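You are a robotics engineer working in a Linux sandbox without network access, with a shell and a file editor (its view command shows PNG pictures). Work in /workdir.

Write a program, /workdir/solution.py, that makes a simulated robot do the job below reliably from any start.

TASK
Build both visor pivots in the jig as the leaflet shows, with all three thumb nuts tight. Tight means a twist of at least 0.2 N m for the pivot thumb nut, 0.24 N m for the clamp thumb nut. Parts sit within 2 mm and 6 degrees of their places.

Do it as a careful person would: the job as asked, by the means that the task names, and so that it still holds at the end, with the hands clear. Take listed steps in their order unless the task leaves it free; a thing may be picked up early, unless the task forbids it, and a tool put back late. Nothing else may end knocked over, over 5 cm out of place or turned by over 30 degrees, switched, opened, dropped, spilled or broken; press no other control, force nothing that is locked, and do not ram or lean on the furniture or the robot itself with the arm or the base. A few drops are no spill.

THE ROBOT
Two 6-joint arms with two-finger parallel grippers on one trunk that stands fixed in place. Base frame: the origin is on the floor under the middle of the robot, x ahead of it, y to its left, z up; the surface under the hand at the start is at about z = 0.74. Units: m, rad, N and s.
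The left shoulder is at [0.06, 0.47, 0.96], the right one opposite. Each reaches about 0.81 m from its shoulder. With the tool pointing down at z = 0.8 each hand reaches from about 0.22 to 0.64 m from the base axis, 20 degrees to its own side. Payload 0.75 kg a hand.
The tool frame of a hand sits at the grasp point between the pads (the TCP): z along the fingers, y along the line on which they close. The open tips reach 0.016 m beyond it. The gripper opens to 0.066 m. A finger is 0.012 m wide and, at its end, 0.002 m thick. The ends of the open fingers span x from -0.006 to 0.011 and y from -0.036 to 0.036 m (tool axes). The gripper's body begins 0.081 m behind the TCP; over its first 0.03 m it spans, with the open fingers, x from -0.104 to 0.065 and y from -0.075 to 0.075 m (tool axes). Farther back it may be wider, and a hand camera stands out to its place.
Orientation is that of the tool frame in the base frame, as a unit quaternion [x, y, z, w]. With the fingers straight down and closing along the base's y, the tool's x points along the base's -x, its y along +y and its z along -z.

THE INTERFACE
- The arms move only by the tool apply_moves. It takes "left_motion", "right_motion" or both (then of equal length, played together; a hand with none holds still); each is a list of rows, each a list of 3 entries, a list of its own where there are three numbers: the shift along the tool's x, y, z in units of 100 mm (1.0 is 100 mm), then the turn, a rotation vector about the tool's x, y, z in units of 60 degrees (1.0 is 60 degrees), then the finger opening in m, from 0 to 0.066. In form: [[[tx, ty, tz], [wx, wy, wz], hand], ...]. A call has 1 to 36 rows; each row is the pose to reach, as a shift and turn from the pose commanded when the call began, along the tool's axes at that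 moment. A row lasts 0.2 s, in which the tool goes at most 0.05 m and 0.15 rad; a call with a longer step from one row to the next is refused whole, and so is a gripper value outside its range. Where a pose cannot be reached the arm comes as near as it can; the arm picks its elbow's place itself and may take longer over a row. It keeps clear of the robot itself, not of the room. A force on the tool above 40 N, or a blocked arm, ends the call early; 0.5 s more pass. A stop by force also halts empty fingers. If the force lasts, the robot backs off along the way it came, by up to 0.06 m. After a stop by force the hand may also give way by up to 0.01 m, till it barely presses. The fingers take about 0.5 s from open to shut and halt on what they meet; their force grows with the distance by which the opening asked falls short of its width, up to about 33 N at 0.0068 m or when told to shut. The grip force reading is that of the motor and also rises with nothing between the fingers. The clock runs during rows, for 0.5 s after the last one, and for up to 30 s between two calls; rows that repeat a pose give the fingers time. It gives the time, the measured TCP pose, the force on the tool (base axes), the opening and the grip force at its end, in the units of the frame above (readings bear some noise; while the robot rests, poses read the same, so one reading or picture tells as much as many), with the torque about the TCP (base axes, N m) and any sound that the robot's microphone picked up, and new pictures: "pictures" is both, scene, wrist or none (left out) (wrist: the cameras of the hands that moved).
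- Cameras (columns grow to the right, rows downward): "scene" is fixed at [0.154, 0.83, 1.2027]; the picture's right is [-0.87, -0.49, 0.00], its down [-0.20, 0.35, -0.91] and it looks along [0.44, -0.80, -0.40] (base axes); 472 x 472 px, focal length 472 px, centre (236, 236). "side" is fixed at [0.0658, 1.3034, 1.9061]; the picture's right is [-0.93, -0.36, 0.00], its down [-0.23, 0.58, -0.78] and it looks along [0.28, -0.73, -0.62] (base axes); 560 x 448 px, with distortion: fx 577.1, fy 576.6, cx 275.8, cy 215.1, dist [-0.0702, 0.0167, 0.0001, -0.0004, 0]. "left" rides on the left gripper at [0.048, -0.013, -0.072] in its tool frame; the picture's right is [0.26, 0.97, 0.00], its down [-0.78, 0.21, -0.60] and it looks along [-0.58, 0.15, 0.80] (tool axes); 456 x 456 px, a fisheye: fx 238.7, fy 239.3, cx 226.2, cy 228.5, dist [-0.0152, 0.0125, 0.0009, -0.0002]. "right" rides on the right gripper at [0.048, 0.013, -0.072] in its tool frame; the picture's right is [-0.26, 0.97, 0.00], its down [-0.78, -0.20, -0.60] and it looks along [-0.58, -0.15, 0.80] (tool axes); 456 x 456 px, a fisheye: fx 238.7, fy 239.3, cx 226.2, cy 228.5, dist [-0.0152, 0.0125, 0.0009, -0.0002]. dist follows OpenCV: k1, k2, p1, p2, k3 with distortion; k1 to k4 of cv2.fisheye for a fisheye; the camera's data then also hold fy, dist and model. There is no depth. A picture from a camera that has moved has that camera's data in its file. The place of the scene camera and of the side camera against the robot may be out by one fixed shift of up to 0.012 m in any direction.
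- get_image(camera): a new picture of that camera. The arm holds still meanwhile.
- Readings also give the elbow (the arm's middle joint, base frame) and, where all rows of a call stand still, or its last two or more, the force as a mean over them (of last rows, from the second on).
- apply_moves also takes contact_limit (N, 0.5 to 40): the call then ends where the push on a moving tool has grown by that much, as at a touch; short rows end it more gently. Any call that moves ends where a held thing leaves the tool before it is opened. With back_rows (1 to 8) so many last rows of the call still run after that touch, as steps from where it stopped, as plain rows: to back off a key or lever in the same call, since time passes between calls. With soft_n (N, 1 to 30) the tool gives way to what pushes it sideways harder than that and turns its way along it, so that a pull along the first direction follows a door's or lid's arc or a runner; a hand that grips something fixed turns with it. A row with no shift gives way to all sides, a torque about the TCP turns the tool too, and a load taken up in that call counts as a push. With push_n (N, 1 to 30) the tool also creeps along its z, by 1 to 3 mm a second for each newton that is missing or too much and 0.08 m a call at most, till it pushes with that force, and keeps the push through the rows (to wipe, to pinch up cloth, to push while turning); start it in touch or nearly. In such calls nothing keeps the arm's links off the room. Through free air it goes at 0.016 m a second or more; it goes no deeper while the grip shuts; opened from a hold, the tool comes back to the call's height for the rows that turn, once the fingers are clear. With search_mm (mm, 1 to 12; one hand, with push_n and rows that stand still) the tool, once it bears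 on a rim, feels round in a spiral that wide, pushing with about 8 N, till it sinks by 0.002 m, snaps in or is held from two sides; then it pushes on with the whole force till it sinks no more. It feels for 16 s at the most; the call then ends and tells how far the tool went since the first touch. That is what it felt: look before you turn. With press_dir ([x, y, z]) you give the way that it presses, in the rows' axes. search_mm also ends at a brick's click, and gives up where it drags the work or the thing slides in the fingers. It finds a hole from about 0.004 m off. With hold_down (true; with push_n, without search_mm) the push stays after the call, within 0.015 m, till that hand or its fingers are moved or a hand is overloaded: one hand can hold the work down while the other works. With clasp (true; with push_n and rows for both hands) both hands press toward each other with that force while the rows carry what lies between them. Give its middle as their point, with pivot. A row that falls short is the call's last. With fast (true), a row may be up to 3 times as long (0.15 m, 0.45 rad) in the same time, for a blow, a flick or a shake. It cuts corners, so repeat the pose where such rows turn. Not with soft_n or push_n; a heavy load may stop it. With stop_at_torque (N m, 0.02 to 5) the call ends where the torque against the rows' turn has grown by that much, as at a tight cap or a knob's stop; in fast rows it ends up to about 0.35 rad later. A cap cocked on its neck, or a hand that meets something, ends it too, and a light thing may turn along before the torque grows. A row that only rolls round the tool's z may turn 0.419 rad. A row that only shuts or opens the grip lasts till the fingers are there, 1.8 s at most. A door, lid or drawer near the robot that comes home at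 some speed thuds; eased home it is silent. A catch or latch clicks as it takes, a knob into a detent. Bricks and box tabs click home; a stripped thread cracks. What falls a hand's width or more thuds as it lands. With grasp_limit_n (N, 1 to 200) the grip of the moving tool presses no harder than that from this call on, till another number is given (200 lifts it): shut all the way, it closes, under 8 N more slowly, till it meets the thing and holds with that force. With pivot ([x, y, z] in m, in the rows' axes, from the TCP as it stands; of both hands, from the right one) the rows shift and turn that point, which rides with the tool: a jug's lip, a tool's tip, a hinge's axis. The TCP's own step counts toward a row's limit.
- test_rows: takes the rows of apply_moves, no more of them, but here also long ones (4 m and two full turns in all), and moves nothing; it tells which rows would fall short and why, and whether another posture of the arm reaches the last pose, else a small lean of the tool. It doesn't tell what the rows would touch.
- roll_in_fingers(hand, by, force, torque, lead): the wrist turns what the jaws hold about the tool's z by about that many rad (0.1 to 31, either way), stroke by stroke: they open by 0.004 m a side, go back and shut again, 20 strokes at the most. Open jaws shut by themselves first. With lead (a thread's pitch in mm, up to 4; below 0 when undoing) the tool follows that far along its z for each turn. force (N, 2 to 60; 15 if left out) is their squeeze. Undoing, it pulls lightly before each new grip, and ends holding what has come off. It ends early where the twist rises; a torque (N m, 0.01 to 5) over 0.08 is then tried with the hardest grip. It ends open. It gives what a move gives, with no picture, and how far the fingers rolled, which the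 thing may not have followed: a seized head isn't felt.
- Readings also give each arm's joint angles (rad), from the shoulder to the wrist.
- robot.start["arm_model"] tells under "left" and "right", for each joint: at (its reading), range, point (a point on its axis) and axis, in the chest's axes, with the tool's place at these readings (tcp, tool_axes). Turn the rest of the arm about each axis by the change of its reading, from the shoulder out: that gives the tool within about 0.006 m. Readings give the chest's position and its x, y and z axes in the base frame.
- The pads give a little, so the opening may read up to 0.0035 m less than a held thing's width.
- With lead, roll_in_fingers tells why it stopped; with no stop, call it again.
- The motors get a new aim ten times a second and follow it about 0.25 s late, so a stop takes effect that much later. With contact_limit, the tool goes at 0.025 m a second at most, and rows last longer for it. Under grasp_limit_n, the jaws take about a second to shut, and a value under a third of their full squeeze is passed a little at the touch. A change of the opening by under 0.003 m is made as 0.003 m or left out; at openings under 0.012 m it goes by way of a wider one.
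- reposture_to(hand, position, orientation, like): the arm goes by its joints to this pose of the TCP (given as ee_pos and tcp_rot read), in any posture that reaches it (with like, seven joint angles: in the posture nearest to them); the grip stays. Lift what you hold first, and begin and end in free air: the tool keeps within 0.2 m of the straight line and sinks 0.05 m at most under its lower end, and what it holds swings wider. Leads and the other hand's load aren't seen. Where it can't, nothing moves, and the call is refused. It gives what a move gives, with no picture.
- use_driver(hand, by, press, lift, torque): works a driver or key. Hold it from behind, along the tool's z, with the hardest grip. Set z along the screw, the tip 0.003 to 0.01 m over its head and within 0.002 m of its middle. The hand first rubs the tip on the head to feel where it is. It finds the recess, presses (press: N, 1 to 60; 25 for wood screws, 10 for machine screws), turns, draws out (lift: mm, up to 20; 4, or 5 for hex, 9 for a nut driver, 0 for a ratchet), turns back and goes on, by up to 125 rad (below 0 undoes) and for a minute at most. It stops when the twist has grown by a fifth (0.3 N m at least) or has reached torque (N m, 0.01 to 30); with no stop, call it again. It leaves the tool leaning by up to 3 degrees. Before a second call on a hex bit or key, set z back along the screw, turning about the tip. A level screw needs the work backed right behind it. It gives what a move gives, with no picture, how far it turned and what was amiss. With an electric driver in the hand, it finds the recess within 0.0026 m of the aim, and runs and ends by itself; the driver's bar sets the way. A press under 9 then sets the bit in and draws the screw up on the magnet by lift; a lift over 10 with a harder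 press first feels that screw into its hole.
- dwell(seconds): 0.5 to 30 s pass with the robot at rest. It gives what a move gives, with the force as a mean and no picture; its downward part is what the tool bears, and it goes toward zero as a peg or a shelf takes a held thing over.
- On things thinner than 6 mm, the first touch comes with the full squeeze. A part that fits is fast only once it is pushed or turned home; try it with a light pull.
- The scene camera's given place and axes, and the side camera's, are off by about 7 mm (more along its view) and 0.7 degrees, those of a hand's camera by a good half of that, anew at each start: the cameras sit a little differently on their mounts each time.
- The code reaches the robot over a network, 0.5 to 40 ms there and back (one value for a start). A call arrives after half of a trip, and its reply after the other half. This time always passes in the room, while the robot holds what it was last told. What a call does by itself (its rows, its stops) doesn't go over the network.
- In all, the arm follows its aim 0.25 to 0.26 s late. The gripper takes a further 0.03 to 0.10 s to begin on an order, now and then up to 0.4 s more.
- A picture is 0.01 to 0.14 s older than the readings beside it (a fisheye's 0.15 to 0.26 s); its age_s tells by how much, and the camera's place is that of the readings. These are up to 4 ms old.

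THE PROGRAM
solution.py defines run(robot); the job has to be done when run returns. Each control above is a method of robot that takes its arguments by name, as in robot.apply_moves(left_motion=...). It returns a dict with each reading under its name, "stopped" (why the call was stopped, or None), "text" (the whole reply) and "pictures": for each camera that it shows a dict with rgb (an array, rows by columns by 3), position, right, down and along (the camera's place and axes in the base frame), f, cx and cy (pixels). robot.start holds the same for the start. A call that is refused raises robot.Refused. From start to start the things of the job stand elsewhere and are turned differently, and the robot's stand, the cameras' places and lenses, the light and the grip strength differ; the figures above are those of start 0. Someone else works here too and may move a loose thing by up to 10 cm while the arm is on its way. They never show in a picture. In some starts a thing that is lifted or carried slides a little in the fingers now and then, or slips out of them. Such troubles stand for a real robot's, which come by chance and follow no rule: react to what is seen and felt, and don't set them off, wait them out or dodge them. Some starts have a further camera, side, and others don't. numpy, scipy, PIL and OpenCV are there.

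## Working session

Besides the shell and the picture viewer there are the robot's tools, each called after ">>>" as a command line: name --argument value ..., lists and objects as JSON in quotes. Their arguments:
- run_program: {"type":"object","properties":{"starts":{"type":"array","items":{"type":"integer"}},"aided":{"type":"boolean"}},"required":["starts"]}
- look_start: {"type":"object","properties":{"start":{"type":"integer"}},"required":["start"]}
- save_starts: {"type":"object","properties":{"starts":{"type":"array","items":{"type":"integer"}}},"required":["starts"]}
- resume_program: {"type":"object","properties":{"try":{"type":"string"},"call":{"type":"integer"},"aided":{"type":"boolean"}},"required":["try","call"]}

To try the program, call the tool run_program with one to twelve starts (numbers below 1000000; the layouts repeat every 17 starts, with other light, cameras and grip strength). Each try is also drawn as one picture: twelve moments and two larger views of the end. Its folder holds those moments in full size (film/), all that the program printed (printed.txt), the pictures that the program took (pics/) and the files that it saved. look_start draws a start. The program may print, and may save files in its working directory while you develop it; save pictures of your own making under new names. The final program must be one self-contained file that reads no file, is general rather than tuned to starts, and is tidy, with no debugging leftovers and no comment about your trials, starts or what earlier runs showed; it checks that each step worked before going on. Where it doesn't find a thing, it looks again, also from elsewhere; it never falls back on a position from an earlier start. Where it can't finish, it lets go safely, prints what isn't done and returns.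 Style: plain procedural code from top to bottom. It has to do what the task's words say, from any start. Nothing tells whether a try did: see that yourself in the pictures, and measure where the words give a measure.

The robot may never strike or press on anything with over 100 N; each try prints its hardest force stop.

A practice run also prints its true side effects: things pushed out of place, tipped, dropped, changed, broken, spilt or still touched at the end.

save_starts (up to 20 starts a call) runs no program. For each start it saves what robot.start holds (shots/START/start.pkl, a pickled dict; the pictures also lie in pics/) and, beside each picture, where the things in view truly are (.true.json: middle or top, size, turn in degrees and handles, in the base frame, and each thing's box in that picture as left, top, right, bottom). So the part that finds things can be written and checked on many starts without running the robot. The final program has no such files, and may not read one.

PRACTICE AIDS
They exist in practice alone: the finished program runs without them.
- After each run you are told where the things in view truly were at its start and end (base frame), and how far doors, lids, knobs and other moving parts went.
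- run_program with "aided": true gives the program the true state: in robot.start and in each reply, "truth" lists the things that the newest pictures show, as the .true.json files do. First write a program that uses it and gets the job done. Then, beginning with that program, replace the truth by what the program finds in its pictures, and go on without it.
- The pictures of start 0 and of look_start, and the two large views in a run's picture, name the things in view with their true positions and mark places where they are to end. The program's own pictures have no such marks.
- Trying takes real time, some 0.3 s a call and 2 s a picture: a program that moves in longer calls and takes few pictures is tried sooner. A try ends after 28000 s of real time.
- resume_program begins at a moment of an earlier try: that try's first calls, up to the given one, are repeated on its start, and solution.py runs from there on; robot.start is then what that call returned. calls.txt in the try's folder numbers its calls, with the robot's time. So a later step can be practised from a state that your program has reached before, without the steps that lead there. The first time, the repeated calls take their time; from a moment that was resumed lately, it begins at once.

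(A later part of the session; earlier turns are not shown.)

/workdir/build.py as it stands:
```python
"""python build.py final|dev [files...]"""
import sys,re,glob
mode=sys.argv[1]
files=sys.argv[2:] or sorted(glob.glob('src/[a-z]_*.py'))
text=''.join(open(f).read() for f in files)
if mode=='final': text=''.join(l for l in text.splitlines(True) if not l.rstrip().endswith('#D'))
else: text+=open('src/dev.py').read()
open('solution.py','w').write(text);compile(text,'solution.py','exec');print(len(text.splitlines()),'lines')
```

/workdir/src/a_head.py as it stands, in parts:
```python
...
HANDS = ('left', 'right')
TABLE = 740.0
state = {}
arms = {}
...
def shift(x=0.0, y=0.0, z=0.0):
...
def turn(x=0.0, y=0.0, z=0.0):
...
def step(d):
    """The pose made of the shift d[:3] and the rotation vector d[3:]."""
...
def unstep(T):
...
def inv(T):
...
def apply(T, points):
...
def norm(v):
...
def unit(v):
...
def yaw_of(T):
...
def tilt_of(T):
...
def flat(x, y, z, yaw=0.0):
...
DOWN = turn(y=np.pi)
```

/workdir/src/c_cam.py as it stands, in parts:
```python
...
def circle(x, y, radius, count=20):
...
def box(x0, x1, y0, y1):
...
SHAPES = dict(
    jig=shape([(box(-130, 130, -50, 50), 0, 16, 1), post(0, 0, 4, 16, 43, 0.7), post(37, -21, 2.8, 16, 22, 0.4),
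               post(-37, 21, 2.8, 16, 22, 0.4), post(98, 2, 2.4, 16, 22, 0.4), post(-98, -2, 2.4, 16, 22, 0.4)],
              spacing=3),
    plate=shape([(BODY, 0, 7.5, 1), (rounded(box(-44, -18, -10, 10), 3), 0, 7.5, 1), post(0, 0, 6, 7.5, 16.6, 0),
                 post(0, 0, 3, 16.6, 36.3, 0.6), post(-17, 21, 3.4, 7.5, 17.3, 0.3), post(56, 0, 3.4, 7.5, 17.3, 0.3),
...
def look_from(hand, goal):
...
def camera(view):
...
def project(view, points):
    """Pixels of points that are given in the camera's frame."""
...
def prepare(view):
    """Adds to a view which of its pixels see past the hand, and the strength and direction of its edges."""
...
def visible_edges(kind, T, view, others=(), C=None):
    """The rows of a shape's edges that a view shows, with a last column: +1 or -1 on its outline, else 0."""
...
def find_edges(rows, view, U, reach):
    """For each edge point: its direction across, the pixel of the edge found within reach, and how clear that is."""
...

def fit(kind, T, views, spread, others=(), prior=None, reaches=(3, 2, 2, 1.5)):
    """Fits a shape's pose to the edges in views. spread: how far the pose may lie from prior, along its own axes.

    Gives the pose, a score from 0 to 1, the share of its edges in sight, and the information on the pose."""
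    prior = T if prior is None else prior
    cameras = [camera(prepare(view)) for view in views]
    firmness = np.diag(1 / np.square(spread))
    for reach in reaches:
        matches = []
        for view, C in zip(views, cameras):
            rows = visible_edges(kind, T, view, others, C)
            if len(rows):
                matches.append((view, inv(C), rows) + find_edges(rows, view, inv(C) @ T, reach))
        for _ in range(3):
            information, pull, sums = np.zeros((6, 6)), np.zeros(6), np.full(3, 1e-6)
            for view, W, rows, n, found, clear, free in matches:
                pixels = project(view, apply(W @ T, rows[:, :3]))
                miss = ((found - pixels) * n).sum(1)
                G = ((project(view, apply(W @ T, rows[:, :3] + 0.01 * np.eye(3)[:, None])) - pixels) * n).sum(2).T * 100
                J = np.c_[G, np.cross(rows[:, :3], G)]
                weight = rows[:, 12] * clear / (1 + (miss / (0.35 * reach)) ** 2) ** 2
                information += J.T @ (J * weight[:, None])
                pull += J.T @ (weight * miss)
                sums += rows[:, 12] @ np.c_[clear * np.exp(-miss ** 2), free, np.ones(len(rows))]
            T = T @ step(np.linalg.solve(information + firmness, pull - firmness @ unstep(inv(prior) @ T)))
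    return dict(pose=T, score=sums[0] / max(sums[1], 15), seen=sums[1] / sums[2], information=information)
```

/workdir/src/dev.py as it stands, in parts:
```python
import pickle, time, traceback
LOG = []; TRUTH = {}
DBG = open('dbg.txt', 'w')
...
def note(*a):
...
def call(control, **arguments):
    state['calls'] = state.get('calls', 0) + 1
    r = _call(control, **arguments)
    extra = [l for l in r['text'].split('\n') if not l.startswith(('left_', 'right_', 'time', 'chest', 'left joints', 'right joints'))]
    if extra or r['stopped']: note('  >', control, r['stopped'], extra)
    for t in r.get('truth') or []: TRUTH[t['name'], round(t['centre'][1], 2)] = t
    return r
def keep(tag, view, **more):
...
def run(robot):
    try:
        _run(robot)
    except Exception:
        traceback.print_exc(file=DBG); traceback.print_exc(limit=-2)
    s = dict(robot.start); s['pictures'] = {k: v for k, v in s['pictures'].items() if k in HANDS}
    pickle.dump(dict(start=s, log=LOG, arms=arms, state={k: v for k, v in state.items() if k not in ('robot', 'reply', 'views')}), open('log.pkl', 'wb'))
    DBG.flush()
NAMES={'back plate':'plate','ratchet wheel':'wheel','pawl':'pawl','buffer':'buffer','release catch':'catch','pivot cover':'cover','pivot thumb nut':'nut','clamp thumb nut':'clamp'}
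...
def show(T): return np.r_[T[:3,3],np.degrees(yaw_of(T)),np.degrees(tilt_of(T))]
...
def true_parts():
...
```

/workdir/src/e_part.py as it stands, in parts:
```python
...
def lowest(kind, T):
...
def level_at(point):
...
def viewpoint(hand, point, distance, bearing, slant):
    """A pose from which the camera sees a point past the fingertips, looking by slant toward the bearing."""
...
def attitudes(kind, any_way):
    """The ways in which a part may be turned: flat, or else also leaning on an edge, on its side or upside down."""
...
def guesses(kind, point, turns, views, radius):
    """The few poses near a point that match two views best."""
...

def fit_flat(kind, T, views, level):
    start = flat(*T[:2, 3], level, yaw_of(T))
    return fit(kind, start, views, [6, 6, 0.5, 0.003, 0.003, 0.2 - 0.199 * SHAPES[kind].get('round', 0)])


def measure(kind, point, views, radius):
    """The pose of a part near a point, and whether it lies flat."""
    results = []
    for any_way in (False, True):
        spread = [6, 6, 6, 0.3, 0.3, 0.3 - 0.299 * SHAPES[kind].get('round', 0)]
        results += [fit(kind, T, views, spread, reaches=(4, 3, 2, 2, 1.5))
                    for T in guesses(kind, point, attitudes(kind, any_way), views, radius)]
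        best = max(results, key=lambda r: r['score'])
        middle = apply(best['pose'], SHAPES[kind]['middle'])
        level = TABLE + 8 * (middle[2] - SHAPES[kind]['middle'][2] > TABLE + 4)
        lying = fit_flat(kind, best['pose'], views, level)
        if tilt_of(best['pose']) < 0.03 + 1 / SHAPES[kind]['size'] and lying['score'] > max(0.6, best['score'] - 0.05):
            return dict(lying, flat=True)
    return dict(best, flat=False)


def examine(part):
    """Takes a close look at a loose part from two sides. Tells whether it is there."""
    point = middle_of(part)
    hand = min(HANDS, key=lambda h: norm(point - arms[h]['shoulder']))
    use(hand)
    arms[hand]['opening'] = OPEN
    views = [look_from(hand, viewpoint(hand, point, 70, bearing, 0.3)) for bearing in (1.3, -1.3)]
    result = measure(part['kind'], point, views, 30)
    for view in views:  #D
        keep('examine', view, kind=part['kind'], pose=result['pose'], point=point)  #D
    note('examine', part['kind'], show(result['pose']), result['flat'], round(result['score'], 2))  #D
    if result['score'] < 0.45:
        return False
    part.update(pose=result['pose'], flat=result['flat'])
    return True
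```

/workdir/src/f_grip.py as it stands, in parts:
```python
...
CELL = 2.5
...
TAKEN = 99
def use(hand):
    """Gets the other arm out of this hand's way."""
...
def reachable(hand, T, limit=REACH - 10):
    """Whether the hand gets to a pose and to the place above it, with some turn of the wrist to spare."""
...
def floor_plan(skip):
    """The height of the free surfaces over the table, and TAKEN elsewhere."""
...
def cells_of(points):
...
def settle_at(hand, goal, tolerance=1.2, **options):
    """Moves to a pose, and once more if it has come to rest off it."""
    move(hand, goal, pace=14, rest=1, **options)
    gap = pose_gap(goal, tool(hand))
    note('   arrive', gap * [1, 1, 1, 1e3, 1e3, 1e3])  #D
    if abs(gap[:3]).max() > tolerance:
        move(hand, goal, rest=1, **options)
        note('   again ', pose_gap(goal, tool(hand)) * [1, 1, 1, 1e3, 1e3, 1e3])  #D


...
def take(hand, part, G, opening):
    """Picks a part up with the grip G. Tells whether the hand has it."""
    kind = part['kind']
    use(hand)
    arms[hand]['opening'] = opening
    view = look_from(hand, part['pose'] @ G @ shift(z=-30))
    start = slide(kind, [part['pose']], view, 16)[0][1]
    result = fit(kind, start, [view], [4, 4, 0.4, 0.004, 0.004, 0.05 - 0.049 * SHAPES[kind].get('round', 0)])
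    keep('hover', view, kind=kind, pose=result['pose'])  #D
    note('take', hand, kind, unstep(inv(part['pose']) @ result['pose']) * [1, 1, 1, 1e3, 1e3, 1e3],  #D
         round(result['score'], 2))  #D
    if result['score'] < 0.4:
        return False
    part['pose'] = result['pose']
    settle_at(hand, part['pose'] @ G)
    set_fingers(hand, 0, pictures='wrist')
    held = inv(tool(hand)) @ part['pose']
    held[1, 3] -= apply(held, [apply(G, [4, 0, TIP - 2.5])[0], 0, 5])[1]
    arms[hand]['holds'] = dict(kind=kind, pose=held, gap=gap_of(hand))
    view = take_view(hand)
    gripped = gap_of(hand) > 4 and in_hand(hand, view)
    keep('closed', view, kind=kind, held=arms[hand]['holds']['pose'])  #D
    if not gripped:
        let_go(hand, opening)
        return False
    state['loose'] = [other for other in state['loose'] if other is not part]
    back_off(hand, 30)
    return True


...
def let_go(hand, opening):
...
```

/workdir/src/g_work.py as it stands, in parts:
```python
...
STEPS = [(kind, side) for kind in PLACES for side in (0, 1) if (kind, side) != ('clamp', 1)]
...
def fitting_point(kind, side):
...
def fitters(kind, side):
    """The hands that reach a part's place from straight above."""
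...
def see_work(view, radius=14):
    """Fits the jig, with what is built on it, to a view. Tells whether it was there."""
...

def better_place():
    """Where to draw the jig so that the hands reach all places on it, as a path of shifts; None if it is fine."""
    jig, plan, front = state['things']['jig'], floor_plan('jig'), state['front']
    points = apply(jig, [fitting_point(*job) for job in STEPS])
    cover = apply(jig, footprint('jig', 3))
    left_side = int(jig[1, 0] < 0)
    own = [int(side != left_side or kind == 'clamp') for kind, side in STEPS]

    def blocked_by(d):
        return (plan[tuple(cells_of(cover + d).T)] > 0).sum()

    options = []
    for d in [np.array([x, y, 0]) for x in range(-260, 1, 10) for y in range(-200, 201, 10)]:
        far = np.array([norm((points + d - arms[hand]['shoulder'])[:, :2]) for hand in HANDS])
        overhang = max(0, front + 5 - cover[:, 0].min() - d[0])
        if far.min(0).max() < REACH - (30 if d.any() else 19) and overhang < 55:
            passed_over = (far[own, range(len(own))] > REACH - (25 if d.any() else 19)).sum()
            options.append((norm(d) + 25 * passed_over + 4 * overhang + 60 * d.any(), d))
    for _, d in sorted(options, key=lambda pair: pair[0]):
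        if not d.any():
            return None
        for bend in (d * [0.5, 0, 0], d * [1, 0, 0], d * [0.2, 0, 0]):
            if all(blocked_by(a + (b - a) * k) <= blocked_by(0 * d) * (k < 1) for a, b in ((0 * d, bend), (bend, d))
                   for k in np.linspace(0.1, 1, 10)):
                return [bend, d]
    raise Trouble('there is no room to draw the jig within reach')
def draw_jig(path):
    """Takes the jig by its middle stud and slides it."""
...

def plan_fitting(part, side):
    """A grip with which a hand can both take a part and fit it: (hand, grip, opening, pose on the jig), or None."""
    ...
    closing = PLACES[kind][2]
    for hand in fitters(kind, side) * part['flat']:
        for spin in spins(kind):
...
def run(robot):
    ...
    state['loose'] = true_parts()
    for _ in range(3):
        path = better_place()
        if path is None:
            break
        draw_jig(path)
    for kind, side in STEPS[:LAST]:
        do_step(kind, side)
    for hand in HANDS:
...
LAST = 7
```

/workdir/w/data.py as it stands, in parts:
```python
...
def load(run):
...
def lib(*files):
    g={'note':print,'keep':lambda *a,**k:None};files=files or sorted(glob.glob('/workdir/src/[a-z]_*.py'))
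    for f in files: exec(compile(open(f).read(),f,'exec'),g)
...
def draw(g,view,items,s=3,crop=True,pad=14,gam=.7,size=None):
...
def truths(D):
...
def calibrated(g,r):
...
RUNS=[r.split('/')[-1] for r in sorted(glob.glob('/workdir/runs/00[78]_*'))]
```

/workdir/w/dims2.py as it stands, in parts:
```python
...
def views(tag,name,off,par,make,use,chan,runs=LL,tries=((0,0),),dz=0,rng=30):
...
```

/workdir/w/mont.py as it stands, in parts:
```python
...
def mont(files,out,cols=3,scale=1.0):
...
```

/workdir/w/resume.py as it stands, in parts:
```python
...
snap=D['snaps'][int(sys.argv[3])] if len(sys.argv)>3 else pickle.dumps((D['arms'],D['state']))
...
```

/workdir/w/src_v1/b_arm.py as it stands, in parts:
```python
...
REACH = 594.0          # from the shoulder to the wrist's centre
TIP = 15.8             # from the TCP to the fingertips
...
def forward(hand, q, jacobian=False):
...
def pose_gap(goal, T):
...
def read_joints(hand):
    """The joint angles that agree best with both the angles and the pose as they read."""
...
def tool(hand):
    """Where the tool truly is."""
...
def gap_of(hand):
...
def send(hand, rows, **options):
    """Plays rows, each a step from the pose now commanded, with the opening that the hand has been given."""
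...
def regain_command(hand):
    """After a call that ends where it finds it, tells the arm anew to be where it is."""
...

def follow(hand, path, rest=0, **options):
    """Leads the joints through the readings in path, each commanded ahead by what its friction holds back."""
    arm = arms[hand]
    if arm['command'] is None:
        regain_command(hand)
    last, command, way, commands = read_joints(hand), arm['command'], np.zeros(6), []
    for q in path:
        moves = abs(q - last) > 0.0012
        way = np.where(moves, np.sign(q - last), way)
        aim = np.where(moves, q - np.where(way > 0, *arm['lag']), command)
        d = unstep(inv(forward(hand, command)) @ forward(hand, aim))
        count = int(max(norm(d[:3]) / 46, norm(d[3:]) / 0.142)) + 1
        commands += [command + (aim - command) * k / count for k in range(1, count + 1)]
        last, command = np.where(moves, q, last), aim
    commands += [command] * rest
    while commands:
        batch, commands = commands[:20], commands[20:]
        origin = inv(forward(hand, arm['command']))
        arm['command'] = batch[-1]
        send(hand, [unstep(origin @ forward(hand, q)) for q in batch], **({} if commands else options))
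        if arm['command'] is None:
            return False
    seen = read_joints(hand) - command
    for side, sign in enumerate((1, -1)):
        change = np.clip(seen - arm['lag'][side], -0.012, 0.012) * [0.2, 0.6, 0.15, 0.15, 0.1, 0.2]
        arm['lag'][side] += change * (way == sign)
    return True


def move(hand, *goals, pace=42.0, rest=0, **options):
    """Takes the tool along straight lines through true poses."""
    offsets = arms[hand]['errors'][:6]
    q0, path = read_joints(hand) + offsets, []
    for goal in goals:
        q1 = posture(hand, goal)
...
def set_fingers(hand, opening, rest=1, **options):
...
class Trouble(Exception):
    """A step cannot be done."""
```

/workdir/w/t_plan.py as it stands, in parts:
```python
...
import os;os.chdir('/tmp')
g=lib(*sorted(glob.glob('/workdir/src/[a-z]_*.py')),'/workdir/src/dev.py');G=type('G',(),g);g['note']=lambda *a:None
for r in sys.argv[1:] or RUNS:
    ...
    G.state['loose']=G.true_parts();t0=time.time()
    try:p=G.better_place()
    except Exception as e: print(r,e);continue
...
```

```bash
cd /workdir
python - <<'E'
p='src/b_arm.py';s=open(p).read()
a=s.index("def follow(");b=s.index("def move(")
s=s[:a]+'''def follow(hand, path, rest=0, **options):
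    """Leads the joints through the readings in path, each commanded ahead by what its friction holds back."""
    arm = arms[hand]
    if arm['command'] is None:
        regain_command(hand)
    last, command, run, commands = read_joints(hand), arm['command'], np.zeros(6), []
    stuck = np.array([np.minimum(arm['lag'][0], last - command), np.maximum(arm['lag'][1], last - command)])
    before = last, command, arm['lag'].copy()  #D
    for q in path:
        moves = abs(q - last) > 0.0012
        run = np.where(moves, q - last + run * (run * (q - last) > 0), run)
        lag = np.where(abs(run) < 0.03, stuck, arm['lag'])
        aim = np.where(moves, q - np.where(run > 0, *lag), command)
        d = unstep(inv(forward(hand, command)) @ forward(hand, aim))
        count = int(max(norm(d[:3]) / 46, norm(d[3:]) / 0.142)) + 1
        commands += [command + (aim - command) * k / count for k in range(1, count + 1)]
        last, command = np.where(moves, q, last), aim
    commands += [command] * rest
    while commands:
        batch, commands = commands[:20], commands[20:]
        origin = inv(forward(hand, arm['command']))
        arm['command'] = batch[-1]
        send(hand, [unstep(origin @ forward(hand, q)) for q in batch], **({} if commands else options))
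        if arm['command'] is None:
            return False
    seen = read_joints(hand) - command
    MOVES.append((hand, before, np.array(path[-3:]), len(path), run, command, read_joints(hand)))  #D
    for side, sign in enumerate((1, -1)):
        change = np.clip(seen - arm['lag'][side], -0.012, 0.012) * [0.2, 0.6, 0.15, 0.15, 0.1, 0.2]
        arm['lag'][side] += change * (run * sign > 0.02)
    return True


'''+s[b:]
open(p,'w').write(s)

p='src/dev.py';s=open(p).read()
s=s.replace("LOG = []; TRUTH = {}","LOG = []; TRUTH = {}; MOVES = []; SNAPS = {}")
s=s.replace("dict(start=s, log=LOG,","dict(start=s, log=LOG, moves=MOVES, snaps=SNAPS,")
s=s.replace("'left joints', 'right joints'))]","'left joints', 'right joints', 'stops so far'))]").replace("note('  >', control, r['stopped'], extra)","note('  >', control, extra)")
s+='''def snap(label):
    SNAPS[state['calls']] = pickle.dumps((arms, {k: v for k, v in state.items() if k not in ('robot', 'reply', 'views')})); note('=====', label)
'''
open(p,'w').write(s)

p='src/c_cam.py';s=open(p).read()
a=s.index("def fit(")
s=s[:a]+'''def fit(kind, T, views, spread, others=(), prior=None, reaches=(3, 2, 2, 1.5)):
    """Fits a shape's pose to the edges in views. spread: how far the pose may lie from prior, along its own axes.
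    Each view after the first may be shifted a little against it.

    Gives the pose, a score from 0 to 1, the share of its edges in sight, and the information on the pose."""
    prior = T if prior is None else prior
    cameras = [camera(prepare(view)) for view in views]
    shifts = np.zeros((len(views), 3))
    firmness = np.diag(1 / np.square(np.r_[spread, [0.001] * 3, [0.8] * (3 * len(views) - 3)]))
    for reach in reaches:
        matches = []
        for k, (view, C) in enumerate(zip(views, cameras)):
            rows = visible_edges(kind, T, view, others, C)
            if len(rows):
                matches.append((k, view, rows) + find_edges(rows, view, inv(C) @ T @ shift(*shifts[k]), reach))
        for _ in range(3):
            information, pull, sums = 0 * firmness, np.zeros(len(firmness)), np.full(3, 1e-6)
            for k, view, rows, n, found, clear, free in matches:
                U = inv(cameras[k]) @ T @ shift(*shifts[k])
                pixels = project(view, apply(U, rows[:, :3]))
                miss = ((found - pixels) * n).sum(1)
                G = 100 * ((project(view, apply(U, rows[:, :3] + 0.01 * np.eye(3)[:, None])) - pixels) * n).sum(2).T
                J = np.c_[G, np.cross(rows[:, :3], G), np.kron(np.eye(len(views))[k], G)]
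                weight = rows[:, 12] * clear / (1 + (miss / (0.35 * reach)) ** 2) ** 2
                information += J.T @ (J * weight[:, None])
                pull += J.T @ (weight * miss)
                sums += rows[:, 12] @ np.c_[clear * np.exp(-miss ** 2), free, np.ones(len(rows))]
            d = np.linalg.solve(information + firmness, pull - firmness @ np.r_[unstep(inv(prior) @ T), shifts.ravel()])
            T, shifts = T @ step(d[:6]), shifts + d[6:].reshape(-1, 3)
    return dict(pose=T, score=sums[0] / max(sums[1], 15), seen=sums[1] / sums[2], information=information[:6, :6])
'''
open(p,'w').write(s)

p='src/e_part.py';s=open(p).read()
a=s.index("def fit_flat(");b=s.index("def examine(")
s=s[:a]+'''def measure(kind, point, views, radius):
    """The pose of a part near a point, and whether it lies flat."""
    spread = [6, 6, 6, 0.3, 0.3, 0.001 if SHAPES[kind].get('round') else 0.3]
    results = []
    for any_way in (False, True):
        results += [fit(kind, T, views, spread, reaches=(4, 3, 2, 2, 1.5))
                    for T in guesses(kind, point, attitudes(kind, any_way), views, radius)]
        best = max(results, key=lambda r: r['score'])
        best['flat'] = tilt_of(best['pose']) < 0.04 + 1 / SHAPES[kind]['size']
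        if best['flat'] and best['score'] > 0.68:
            break
    T, middle = best['pose'], SHAPES[kind]['middle']
    best['raw'] = T  #D
    if best['flat']:
        T = flat(*apply(T, middle), yaw_of(T)) @ shift(*-middle)
    level = TABLE + 8 * (lowest(kind, T) > TABLE + 4.5)
    return dict(best, pose=shift(z=level - lowest(kind, T)) @ T)


'''+s[b:]
s=s.replace("note('examine', part['kind'], show(result['pose']), result['flat']","note('examine', part['kind'], show(result['pose']), show(result['raw'])[[2, 4]], result['flat']")
open(p,'w').write(s)

p='src/f_grip.py';s=open(p).read()
s=s.replace('''    if abs(gap[:3]).max() > tolerance:
        move(hand, goal, rest=1, **options)
        note('   again ', pose_gap(goal, tool(hand)) * [1, 1, 1, 1e3, 1e3, 1e3])  #D
''','''    for _ in range(3):
        if abs(pose_gap(goal, tool(hand))[:3]).max() > tolerance:
            move(hand, goal, rest=1, **options)
            note('   again ', pose_gap(goal, tool(hand)) * [1, 1, 1, 1e3, 1e3, 1e3])  #D
''').replace("and once more if it has","and again while it has")
s=s.replace("[4, 4, 0.4, 0.004, 0.004, 0.05 - 0.049 * SHAPES[kind].get('round', 0)]","[4, 4, 0.1, 0.002, 0.002, 0.001 if SHAPES[kind].get('round') else 0.05]")
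open(p,'w').write(s)

p='src/g_work.py';s=open(p).read()
a=s.index("def better_place(");b=s.index("def plan_fitting(")
s=s[:a]+'''def cost_of_shifts(shifts):
    """How awkward the work would be with the jig shifted so; endless where some place on it is out of reach."""
    jig = state['things']['jig']
    points = apply(jig, [fitting_point(*job) for job in STEPS])[:, :2]
    own = [int(side != (jig[1, 0] < 0) or kind == 'clamp') for kind, side in STEPS]
    far = np.array([norm(points + shifts[:, None] - arms[hand]['shoulder'][:2]) for hand in HANDS])
    limit = REACH - np.where(shifts.any(1), 29, 19)
    passed_over = (far[own, :, range(len(own))] > limit + 4).sum(0)
    overhang = (state['front'] + 5 - apply(jig, SHAPES['jig']['corners'])[:, 0].min() - shifts[:, 0]).clip(0)
    return np.where((far.min(0).max(1) < limit) & (overhang < 60), 25 * passed_over + 4 * overhang, np.inf)


def next_pull():
    """The hand and the shift of the next pull that brings all places on the jig within reach; None if they are.
    An arm is strong enough for this only along the line to its shoulder."""
    jig = state['things']['jig']
    under = np.zeros((121, 121), np.uint8)
    outline = np.round(apply(turn(z=yaw_of(jig)), np.c_[box(-133, 133, -53, 53), np.zeros(4)])[:, 1::-1] / CELL)
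    cv2.fillConvexPoly(under, outline.astype(np.int32) + 60, 1)
    overlap = cv2.filter2D((floor_plan('jig') > 0).astype(np.float32), -1, under.astype(np.float32))
    allowed = overlap[tuple(cells_of(jig[:3, 3]))] + 0.5
    best = cost_of_shifts(np.zeros((1, 2)))[0], None
    for first in (0, 1):
        lengths = np.arange(-80, 181, 10.0)
        legs = np.stack(np.meshgrid(lengths, lengths, lengths), -1).reshape(-1, 3)
        legs = legs[(abs(legs[:, 0]) > 15) & ((legs[:, 1] != 0) | (legs[:, 2] == 0))]
        at, good, cost = np.tile(jig[:2, 3], (len(legs), 1)), True, 0
        for k, length in enumerate(legs.T):
            line = arms[HANDS[(first + k) % 2]]['shoulder'][:2] - at
            d = unit(line) * length[:, None]
            good &= (length == 0) | (np.maximum(norm(line), norm(line - d)) < REACH + 95)
            for share in np.linspace(0.1, 1, 10):
                good &= overlap[tuple(cells_of(at + d * share).T)] < allowed
            at, cost = at + d, cost + abs(length) * np.where(length < 0, 1, 0.5) + 40 * (length != 0)
        cost = np.where(good, cost + cost_of_shifts(at - jig[:2, 3]) + overlap[tuple(cells_of(at).T)], np.inf)
        if cost.min() < best[0]:
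            best = cost.min(), (HANDS[first], legs[cost.argmin(), 0])
    if best[0] == np.inf:
        raise Trouble('there is no room to draw the jig within reach')
    return best[1]


def pull_jig(hand, length):
    """Takes the jig by its middle stud and slides it toward the hand's shoulder."""
    use(hand)
    stud = apply(state['things']['jig'], [0, 0, 28])
    out = unit((stud - arms[hand]['shoulder']) * [1, 1, 0])
    for lean in np.arange(0, 1.0, 0.04):
        G = turn(z=np.arctan2(out[1], out[0])) @ turn(y=-lean) @ turn(z=np.pi / 2) @ DOWN @ shift(-4, 0, 5 - TIP)
        if all(reachable(hand, shift(*stud - out * d) @ G, REACH - 16) for d in (0, length)):
            break
    arms[hand]['opening'] = 34
    view = look_from(hand, shift(*stud) @ G @ shift(z=-45))
    keep('stud', view)  #D
    if not see_work(view, 25):
        return
    stud = apply(state['things']['jig'], [0, 0, 28])
    note('pull', hand, stud, length, lean)  #D
    settle_at(hand, shift(*stud) @ G, 2.5)
    set_fingers(hand, 0)
    if gap_of(hand) > 3:
        start = tool(hand)
        move(hand, shift(*-out * (length + 4 * np.sign(length)) + [0, 0, 3]) @ start, pace=8, rest=1)
        regain_command(hand)
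        note('   pulled', (tool(hand) - start)[:3, 3], gap_of(hand))  #D
        state['things']['jig'] = shift(*(tool(hand) - start)[:2, 3]) @ state['things']['jig']
    let_go(hand, 34)
    view = look_from(hand, viewpoint(hand, apply(state['things']['jig'], [0, 0, 16]), 110, 0, 0))
    keep('drawn', view)  #D
    see_work(view, 60)


'''+s[b:]
s=s.replace('''    for _ in range(3):
        path = better_place()
        if path is None:
            break
        draw_jig(path)
    for kind, side in STEPS[:LAST]:
''','''    snap('calibrated')  #D
    for _ in range(7):
        pull = next_pull()
        if pull is None:
            break
        pull_jig(*pull)
    for kind, side in STEPS[:LAST]:
        snap((kind, side))  #D
''')
open(p,'w').write(s)

p='w/t_plan.py';s=open(p).read()
a=s.index("    try:p=G.better_place()");b=s.index("    o=[]")
s=s[:a]+'''    P=[];j0=G.show(th['jig'])
    try:
        for k in range(6):
            p=G.next_pull()
            if not p: break
            P.append(p[0][0]+'%d'%p[1]);th['jig']=G.shift(*G.unit((G.arms[p[0]]['shoulder']-th['jig'][:3,3])*[1,1,0])*p[1])@th['jig']
    except Exception as e: print(r,e,P);continue
    print(r,'front',G.state['front'],j0[[0,1,3]],P,th['jig'][:2,3],'%.1f'%(time.time()-t0))
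    for p in G.state['loose']:
        c=G.apply(p['pose'],G.SHAPES[p['kind']]['corners'])
        if max(G.level_at(x) for x in c)>741: p['pose'][2,3]=748
'''+s[b:]
open(p,'w').write(s)
E
export OMP_NUM_THREADS=1 OPENBLAS_NUM_THREADS=1; python w/t_plan.py
```

```text
007_start0 front 282.5 [509.5  -6.9 156.1] ['r40', 'l80', 'r100'] [370.5 -54.3] 0.3
     pla:L pla:R cla:R paw:l7L paw:r7R buf:L buf:R cat:L cat:R whe:L whe:R cov:L cov:r0R nut:L nut:R
007_start1 front 235.0 [474.9 -46.3 134.6] ['l60', 'r60'] [399.8 -46.3] 0.3
     pla:L pla:R cla:R paw:L paw:R buf:L buf:R cat:L cat:R whe:L whe:R cov:L cov:R nut:l14L nut:R
008_start19 front 232.5 [484.  205.3  23.8] [] [484.  205.3] 0.1
     pla:L pla:r0L cla:r7L paw:L paw:r0L buf:L buf:r0L cat:L cat:r0L whe:L whe:r0L cov:L cov:r7L nut:L nut:r0L
008_start20 front 235.0 [548.7  -5.4   0.6] ['l30', 'l170'] [405.4 134. ] 0.2
     pla:L pla:r0L cla:r0L paw:L paw:r0L buf:L buf:r0L cat:r0L cat:L whe:L whe:r0L cov:L cov:r0L nut:L nut:r0L
008_start21 front 292.5 [517.6  36.9 167.2] ['r20', 'l160'] [391.5 135.6] 0.2
     pla:L pla:r0L cla:r0L paw:L paw:r0L buf:L buf:r0L cat:L cat:r0L whe:L whe:r0L cov:NONE cov:r0L nut:L nut:r0L
008_start22 there is no room to draw the jig within reach []
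008_start24 there is no room to draw the jig within reach []
008_start25 front 292.5 [513.5  -0.1  90. ] ['r50', 'l70', 'r50'] [403.8 -21.8] 0.3
     pla:L pla:R cla:R paw:L paw:R buf:l7L buf:R cat:L cat:R whe:L whe:R cov:l22L cov:R nut:L nut:R
008_start26 front 242.5 [457.4 125.4  55.1] [] [457.4 125.4] 0.1
     pla:L pla:r0L cla:r0L paw:L paw:r0L buf:L buf:r0L cat:L cat:r0L whe:L whe:r0L cov:L cov:r0L nut:L nut:r0L
008_start27 front 242.5 [421.6  70.  175.6] ['l60'] [381.3 114.5] 0.2
     pla:L pla:r0L cla:r29L paw:r0L paw:l0L buf:L buf:r0L cat:L cat:r0L whe:L whe:r0L cov:L cov:r0L nut:L nut:r0L
008_start29 front 245.0 [ 424.3 -135.9  174.3] ['r20'] [ 409.6 -149.4] 0.2
     pla:l0R pla:R cla:R paw:R paw:l0R buf:l0R buf:R cat:l0R cat:R whe:l0R whe:R cov:l0R cov:R nut:l0R nut:R
008_start30 front 282.5 [422.   93.1 158.1] ['l60'] [380.4 136.4] 0.2
     pla:L pla:r0L cla:r0L paw:L paw:r0L buf:L buf:r0L cat:L cat:r0L whe:L whe:r0L cov:L cov:r0L nut:L nut:r0L
008_start31 front 245.0 [477.4 122.7 119.4] ['l80'] [415.9 173.9] 0.2
     pla:L pla:r0L cla:r0L paw:L paw:r0L buf:L buf:r0L cat:l0L cat:r0L whe:L whe:r0L cov:L cov:r0L nut:L nut:r0L
008_start32 front 235.0 [487.4  27.3   4.4] ['l130'] [397.1 120.9] 0.1
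     pla:L pla:r0L cla:r0L paw:L paw:r0L buf:L buf:r0L cat:r0L cat:L whe:L whe:r0L cov:L cov:r0L nut:L nut:r0L
```

```bash
cd /workdir && export OMP_NUM_THREADS=1 OPENBLAS_NUM_THREADS=1 && cat > w/t_floor.py <<'E'
import sys,time;sys.path.insert(0,'w')
from data import *
import os;os.chdir('/tmp')
g=lib(*sorted(glob.glob('/workdir/src/[a-z]_*.py')),'/workdir/src/dev.py');G=type('G',(),g);g['note']=lambda *a:None
out=[]
for r in sys.argv[1:] or RUNS:
    D,th=calibrated(g,r);G.state.update(things=th,built=[]);G.TRUTH.clear()
    for t in truths(D):G.TRUTH[t['name'],round(t['centre'][1],2)]=t
    G.state['loose']=G.true_parts()
    P=G.floor_plan(None);im=np.zeros(P.shape+(3,),np.uint8);im[P==8]=110;im[P==99]=(0,200,255)
    for h in G.HANDS: cv2.circle(im,tuple(int(v) for v in ((G.arms[h]['shoulder'][:2]-G.CORNER)/2.5)[::-1]),int(570/2.5),(0,255,0))
    im[int((G.state['front']-150)/2.5)]=(255,0,0)
    im=np.ascontiguousarray(im[:230,80:560][::-1,::-1]);cv2.putText(im,r[4:],(5,15),0,.5,(255,255,255));out.append(im)
mont(out,'/workdir/w/a.png',3)
E
python w/t_floor.py
```

```text
(no output)
```

View /workdir/w/a.png

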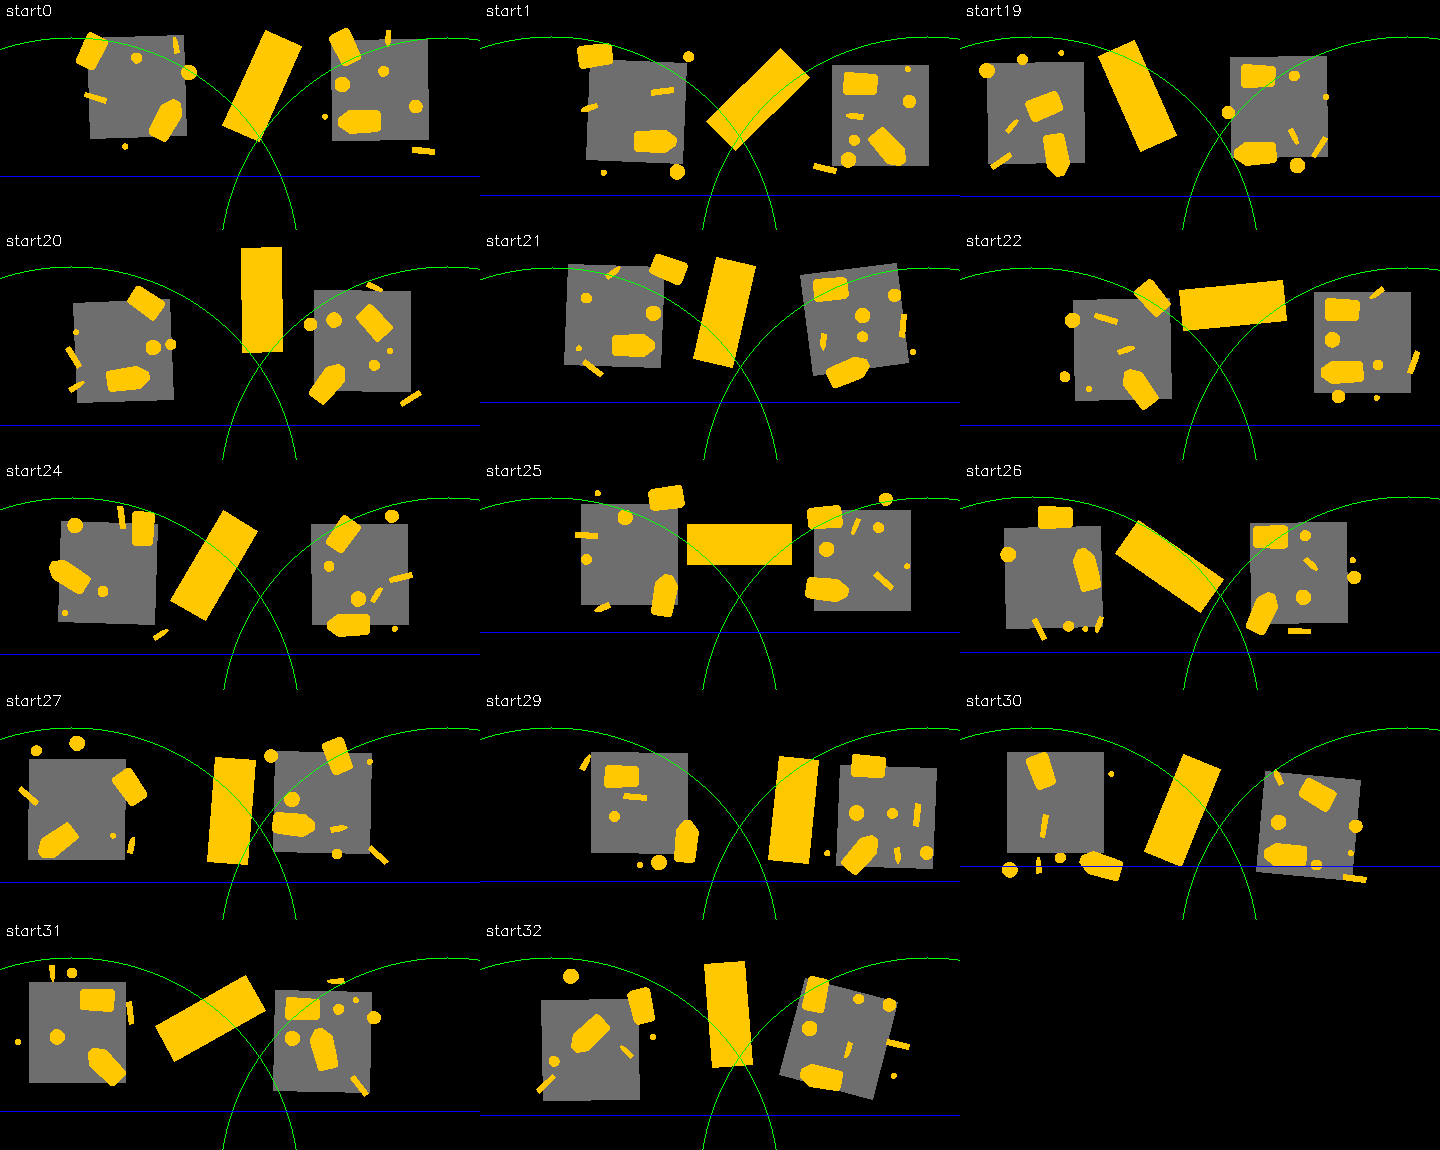

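```bash
cd /workdir && python - <<'E'
p='src/g_work.py';s=open(p).read()
a=s.index("def next_pull(");b=s.index("def pull_jig(")
s=s[:a]+'''def next_pull():
    """The hand and the length of the next pull that brings all places on the jig within reach; None if they are.
    An arm is strong enough for this only along the line to its shoulder."""
    jig, plan = state['things']['jig'], floor_plan('jig')
    under = np.zeros((121, 121), np.float32)
    outline = np.round(apply(turn(z=yaw_of(jig)), np.c_[box(-133, 133, -53, 53), np.zeros(4)])[:, 1::-1] / CELL)
    cv2.fillConvexPoly(under, outline.astype(np.int32) + 60, 1)
    shifts = np.stack(np.meshgrid(np.arange(-280, 61, 5.0), np.arange(-240, 241, 5.0), indexing='ij'), -1)
    at, here = jig[:2, 3] + shifts, (56, 48)
    boards, parts = (cv2.filter2D(np.float32(plan == h), -1, under)[tuple(cells_of(at).T)].T for h in (8, TAKEN))
    toll = np.where(boards < boards[here] + 0.5, 150 * (parts > 0.5) + 5 * (boards > 0.5), np.inf)
    legs = []
    for hand in HANDS:
        line = arms[hand]['shoulder'][:2] - at
        for way in (1, -1):
            cost = 40.0
            for length in way * np.arange(5, 180, 5):
                end = np.round((shifts + unit(line) * length) / 5 + here).astype(int).clip(0, (68, 96))
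                end = end[..., 0], end[..., 1]
                cost = cost + toll[end] + 4 - way + np.where(norm(line) - min(length, 0) < REACH + 95, 0, np.inf)
                legs += [(hand, length, end, cost)] * (abs(length) > 15)
    value = cost_of_shifts(shifts.reshape(-1, 2)).reshape(toll.shape)
    stay = value[here]
    for _ in range(7):
        value = np.min([value] + [cost + value[end] for _, _, end, cost in legs], 0)
    if value[here] == np.inf:
        raise Trouble('there is no room to draw the jig within reach')
    return min(legs, key=lambda leg: (leg[3] + value[leg[2]])[here])[:2] if value[here] < stay else None


'''+s[b:]
open(p,'w').write(s)
E
export OMP_NUM_THREADS=1 OPENBLAS_NUM_THREADS=1; python w/t_plan.py | grep -v pla:; python build.py dev
```

```text
007_start0 can't multiply sequence by non-int of type 'numpy.bool' []
007_start1 can't multiply sequence by non-int of type 'numpy.bool' []
008_start19 can't multiply sequence by non-int of type 'numpy.bool' []
008_start20 can't multiply sequence by non-int of type 'numpy.bool' []
008_start21 can't multiply sequence by non-int of type 'numpy.bool' []
008_start22 can't multiply sequence by non-int of type 'numpy.bool' []
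008_start24 can't multiply sequence by non-int of type 'numpy.bool' []
008_start25 can't multiply sequence by non-int of type 'numpy.bool' []
008_start26 can't multiply sequence by non-int of type 'numpy.bool' []
008_start27 can't multiply sequence by non-int of type 'numpy.bool' []
008_start29 can't multiply sequence by non-int of type 'numpy.bool' []
008_start30 can't multiply sequence by non-int of type 'numpy.bool' []
008_start31 can't multiply sequence by non-int of type 'numpy.bool' []
008_start32 can't multiply sequence by non-int of type 'numpy.bool' []
1427 lines
```

>>> run_program --starts '[1,22]' --aided true

```text
start 1: the program ran to its end; ended at 93 s after 35 calls; force stops 0; side effects: none; picture: runs/012_start1/film.png
truly, at the start (base frame, m): pivot jig middle [0.476, -0.048, 0.761], turned 134.0 degrees; back plate middle [0.371, 0.209, 0.766], turned 89.0 degrees; ratchet wheel middle [0.295, 0.154, 0.744], turned 95.0 degrees; pawl middle [0.455, 0.374, 0.752], turned -73.0 degrees; buffer middle [0.293, 0.338, 0.744], turned 39.0 degrees; release catch middle [0.496, 0.191, 0.756], turned 96.0 degrees; pivot cover middle [0.586, 0.359, 0.75], turned -83.0 degrees; back plate middle [0.354, -0.375, 0.766], turned 42.0 degrees; ratchet wheel middle [0.325, -0.274, 0.752], turned -3.0 degrees; pawl middle [0.441, -0.355, 0.752], turned -95.0 degrees; buffer middle [0.552, -0.422, 0.752], turned -33.0 degrees; release catch middle [0.304, -0.215, 0.748], turned -103.0 degrees; pivot cover middle [0.515, -0.304, 0.752], turned -93.0 degrees; pivot thumb nut middle [0.583, 0.125, 0.745], turned 44.0 degrees; pivot thumb nut middle [0.374, -0.289, 0.753], turned -162.0 degrees; clamp thumb nut middle [0.471, -0.426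, 0.756], turned 46.0 degrees
truly, at the end (base frame, m): pivot jig middle [0.476, -0.048, 0.761], turned 134.0 degrees; back plate middle [0.371, 0.209, 0.766], turned 89.0 degrees; ratchet wheel middle [0.295, 0.154, 0.744], turned 95.0 degrees; pawl middle [0.455, 0.374, 0.752], turned -73.0 degrees; buffer middle [0.293, 0.338, 0.744], turned 39.0 degrees; release catch middle [0.496, 0.191, 0.756], turned 96.0 degrees; pivot cover middle [0.586, 0.359, 0.75], turned -83.0 degrees; back plate middle [0.354, -0.375, 0.766], turned 42.0 degrees; ratchet wheel middle [0.325, -0.274, 0.752], turned -3.0 degrees; pawl middle [0.441, -0.355, 0.752], turned -95.0 degrees; buffer middle [0.552, -0.422, 0.752], turned -33.0 degrees; release catch middle [0.304, -0.215, 0.748], turned -103.0 degrees; pivot cover middle [0.515, -0.304, 0.752], turned -93.0 degrees; pivot thumb nut middle [0.583, 0.125, 0.745], turned 44.0 degrees; pivot thumb nut middle [0.374, -0.289, 0.753], turned -162.0 degrees; clamp thumb nut middle [0.471, -0.426, 0.756], turned 46.0 degrees
Traceback (most recent call last):
  File "solution.py", line 1370, in run
    pull = next_pull()
  File "solution.py", line 1198, in next_pull
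    legs += [(hand, length, end, cost)] * (abs(length) > 15)
            ~~~~~~~~~~~~~~~~~~~~~~~~~~~~^~~~~~~~~~~~~~~~~~~~
TypeError: can't multiply sequence by non-int of type 'numpy.bool'

start 22: the program ran to its end; ended at 81 s after 32 calls; force stops 0; side effects: none; picture: runs/012_start22/film.png
truly, at the start (base frame, m): pivot jig middle [0.531, -0.032, 0.761], turned -84.0 degrees; back plate middle [0.325, 0.203, 0.766], turned -144.0 degrees; ratchet wheel middle [0.494, 0.369, 0.752], turned 128.0 degrees; pawl middle [0.42, 0.235, 0.752], turned 109.0 degrees; buffer middle [0.322, 0.328, 0.752], turned 171.0 degrees; release catch middle [0.498, 0.286, 0.756], turned 74.0 degrees; pivot cover middle [0.549, 0.169, 0.752], turned -139.0 degrees; back plate middle [0.365, -0.305, 0.766], turned -88.0 degrees; ratchet wheel middle [0.445, -0.28, 0.752], turned -90.0 degrees; pawl middle [0.561, -0.391, 0.752], turned -54.0 degrees; buffer middle [0.3, -0.391, 0.744], turned -99.0 degrees; release catch middle [0.389, -0.484, 0.753], turned -19.0 degrees; pivot cover middle [0.52, -0.305, 0.752], turned -92.0 degrees; pivot thumb nut middle [0.353, 0.388, 0.745], turned -111.0 degrees; pivot thumb nut middle [0.382, -0.394, 0.753], turned 99.0 degrees; clamp thumb nut middle [0.304, -0.295, 0.753], turned 9.0 degrees
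truly, at the end (base frame, m): pivot jig middle [0.531, -0.032, 0.761], turned -84.0 degrees; back plate middle [0.325, 0.203, 0.766], turned -144.0 degrees; ratchet wheel middle [0.494, 0.369, 0.752], turned 128.0 degrees; pawl middle [0.42, 0.235, 0.752], turned 109.0 degrees; buffer middle [0.322, 0.328, 0.752], turned 171.0 degrees; release catch middle [0.498, 0.286, 0.756], turned 74.0 degrees; pivot cover middle [0.549, 0.169, 0.752], turned -139.0 degrees; back plate middle [0.365, -0.305, 0.766], turned -88.0 degrees; ratchet wheel middle [0.445, -0.28, 0.752], turned -90.0 degrees; pawl middle [0.561, -0.391, 0.752], turned -54.0 degrees; buffer middle [0.3, -0.391, 0.744], turned -99.0 degrees; release catch middle [0.389, -0.484, 0.753], turned -19.0 degrees; pivot cover middle [0.52, -0.305, 0.752], turned -92.0 degrees; pivot thumb nut middle [0.353, 0.388, 0.745], turned -111.0 degrees; pivot thumb nut middle [0.382, -0.394, 0.753], turned 99.0 degrees; clamp thumb nut middle [0.304, -0.295, 0.753], turned 9.0 degrees
Traceback (most recent call last):
  File "solution.py", line 1370, in run
    pull = next_pull()
  File "solution.py", line 1198, in next_pull
    legs += [(hand, length, end, cost)] * (abs(length) > 15)
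            ~~~~~~~~~~~~~~~~~~~~~~~~~~~~^~~~~~~~~~~~~~~~~~~~
TypeError: can't multiply sequence by non-int of type 'numpy.bool'
```

```bash
cd /workdir && python - <<'E'
p='src/g_work.py';s=open(p).read()
s=s.replace("                legs += [(hand, length, end, cost)] * (abs(length) > 15)\n","                if abs(length) > 15:\n                    legs.append((hand, length, end, cost))\n")
s=s.replace("for hand in fitters(kind, side) * part['flat']:","for hand in fitters(kind, side) if part['flat'] else ():")
open(p,'w').write(s)
E
export OMP_NUM_THREADS=1 OPENBLAS_NUM_THREADS=1; python w/t_plan.py | grep -v pla:; python build.py dev
cat > w/t_exam.py <<'E'
import sys,time;sys.path.insert(0,'w')
from data import *
import os;os.chdir('/tmp')
g=lib(*sorted(glob.glob('/workdir/src/[a-z]_*.py')),'/workdir/src/dev.py');G=type('G',(),g);g['note']=lambda *a:None
out=[]
for r in sys.argv[1:]:
    D=load(r);G.arms.update(D['arms']);G.state.update(D['state']);L=[e for e in D['log'] if e['tag']=='examine']
    for a,b in zip(L[::2],L[1::2]):
        t0=time.time();res=G.measure(a['kind'],a['point'],[a['view'],b['view']],30)
        t=min((t for t in b['truth'] if NAMES.get(t['name'])==a['kind']),key=lambda t:G.norm(np.array(t['centre'])*1e3-a['point']))
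        print(r,a['kind'],G.show(res['pose']),G.show(res['raw'])[[2,4]],res['flat'],'%.2f'%res['score'],'true',t['foot_top_z'][0],t['yaw'],t['tilt'],'%.1fs'%(time.time()-t0))
        out+=[draw(g,e['view'],[(a['kind'],res['raw'])],size=250) for e in (a,b)]
mont(out[:24],'/workdir/w/a.png',6)
E
python w/t_exam.py 010_start1 010_start22
```

```text
007_start0 front 282.5 [509.5  -6.9 156.1] ['l85', 'r135'] [370.5 -53.3] 0.4
007_start1 front 235.0 [474.9 -46.3 134.6] ['r55', 'l50'] [408.4 -44.2] 0.4
008_start19 front 232.5 [484.  205.3  23.8] [] [484.  205.3] 0.1
008_start20 front 235.0 [548.7  -5.4   0.6] ['l25', 'l20', 'l155'] [405.4 134. ] 0.4
008_start21 front 292.5 [517.6  36.9 167.2] ['r20', 'l160'] [391.5 135.6] 0.4
008_start22 front 235.0 [535.  -34.   95.6] ['r25', 'r25', 'r25', 'r-100', 'r25', 'r25'] [516.5 -50.9] 0.6
1428 lines
010_start1 plate [367.8 202.  748.   89.8   0. ] [747.    0.4] True 0.76 true 0.748 89.0 0 0.6s
010_start1 plate [277.1 -95.  740.   90.3   0. ] [737.8   0.7] True 0.76 true 0.74 90.0 0 0.6s
010_start1 plate [ 333.8 -126.6  740.   135.2    0. ] [737.8   0.7] True 0.82 true 0.74 135.0 0 0.6s
010_start1 plate [ 339.7 -133.3  740.   137.6    0. ] [738.2   0.5] True 0.41 true 0.74 134.0 0 1.3s
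010_start22 plate [ 334.5  203.1  748.  -143.9    0. ] [747.7   0.4] True 0.81 true 0.748 -144.0 0 0.5s
010_start22 plate [359.8 212.2 748.  -89.3   0. ] [747.4   0. ] True 0.80 true 0.748 -89.0 0 0.5s
010_start22 plate [ 367.5 -300.1  748.   -87.7    0. ] [745.9   0.3] True 0.83 true 0.748 -88.0 0 0.5s
010_start22 plate [ 486.6 -195.6  758.5  170.    17.5] [749.2  17.5] False 0.32 true 0.739 173.0 23 1.3sTraceback (most recent call last):
  File "/workdir/w/t_plan.py", line 27, in <module>
    t0=time.time();pl=G.plan_move(part,G.fitters(kind,side))
                      ~~~~~~~~~~~^^^^^^^^^^^^^^^^^^^^^^^^^^^
  File "/workdir/src/f_grip.py", line 136, in plan_move
    for goals in (resting_places(part, takers), resting_places(part, nearest[:1])):
                  ~~~~~~~~~~~~~~^^^^^^^^^^^^^^
  File "/workdir/src/f_grip.py", line 98, in resting_places
    far = np.min([norm((grid - arms[hand]['shoulder'])[:, :2]) for hand in takers], 0)
    return _wrapreduction(a, np.minimum, 'min', axis, None, out,
                          keepdims=keepdims, initial=initial, where=where)
    return ufunc.reduce(obj, axis, dtype, out, **passkwargs)
           ~~~~~~~~~~~~^^^^^^^^^^^^^^^^^^^^^^^^^^^^^^^^^^^^^
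ValueError: zero-size array to reduction operation minimum which has no identity
```

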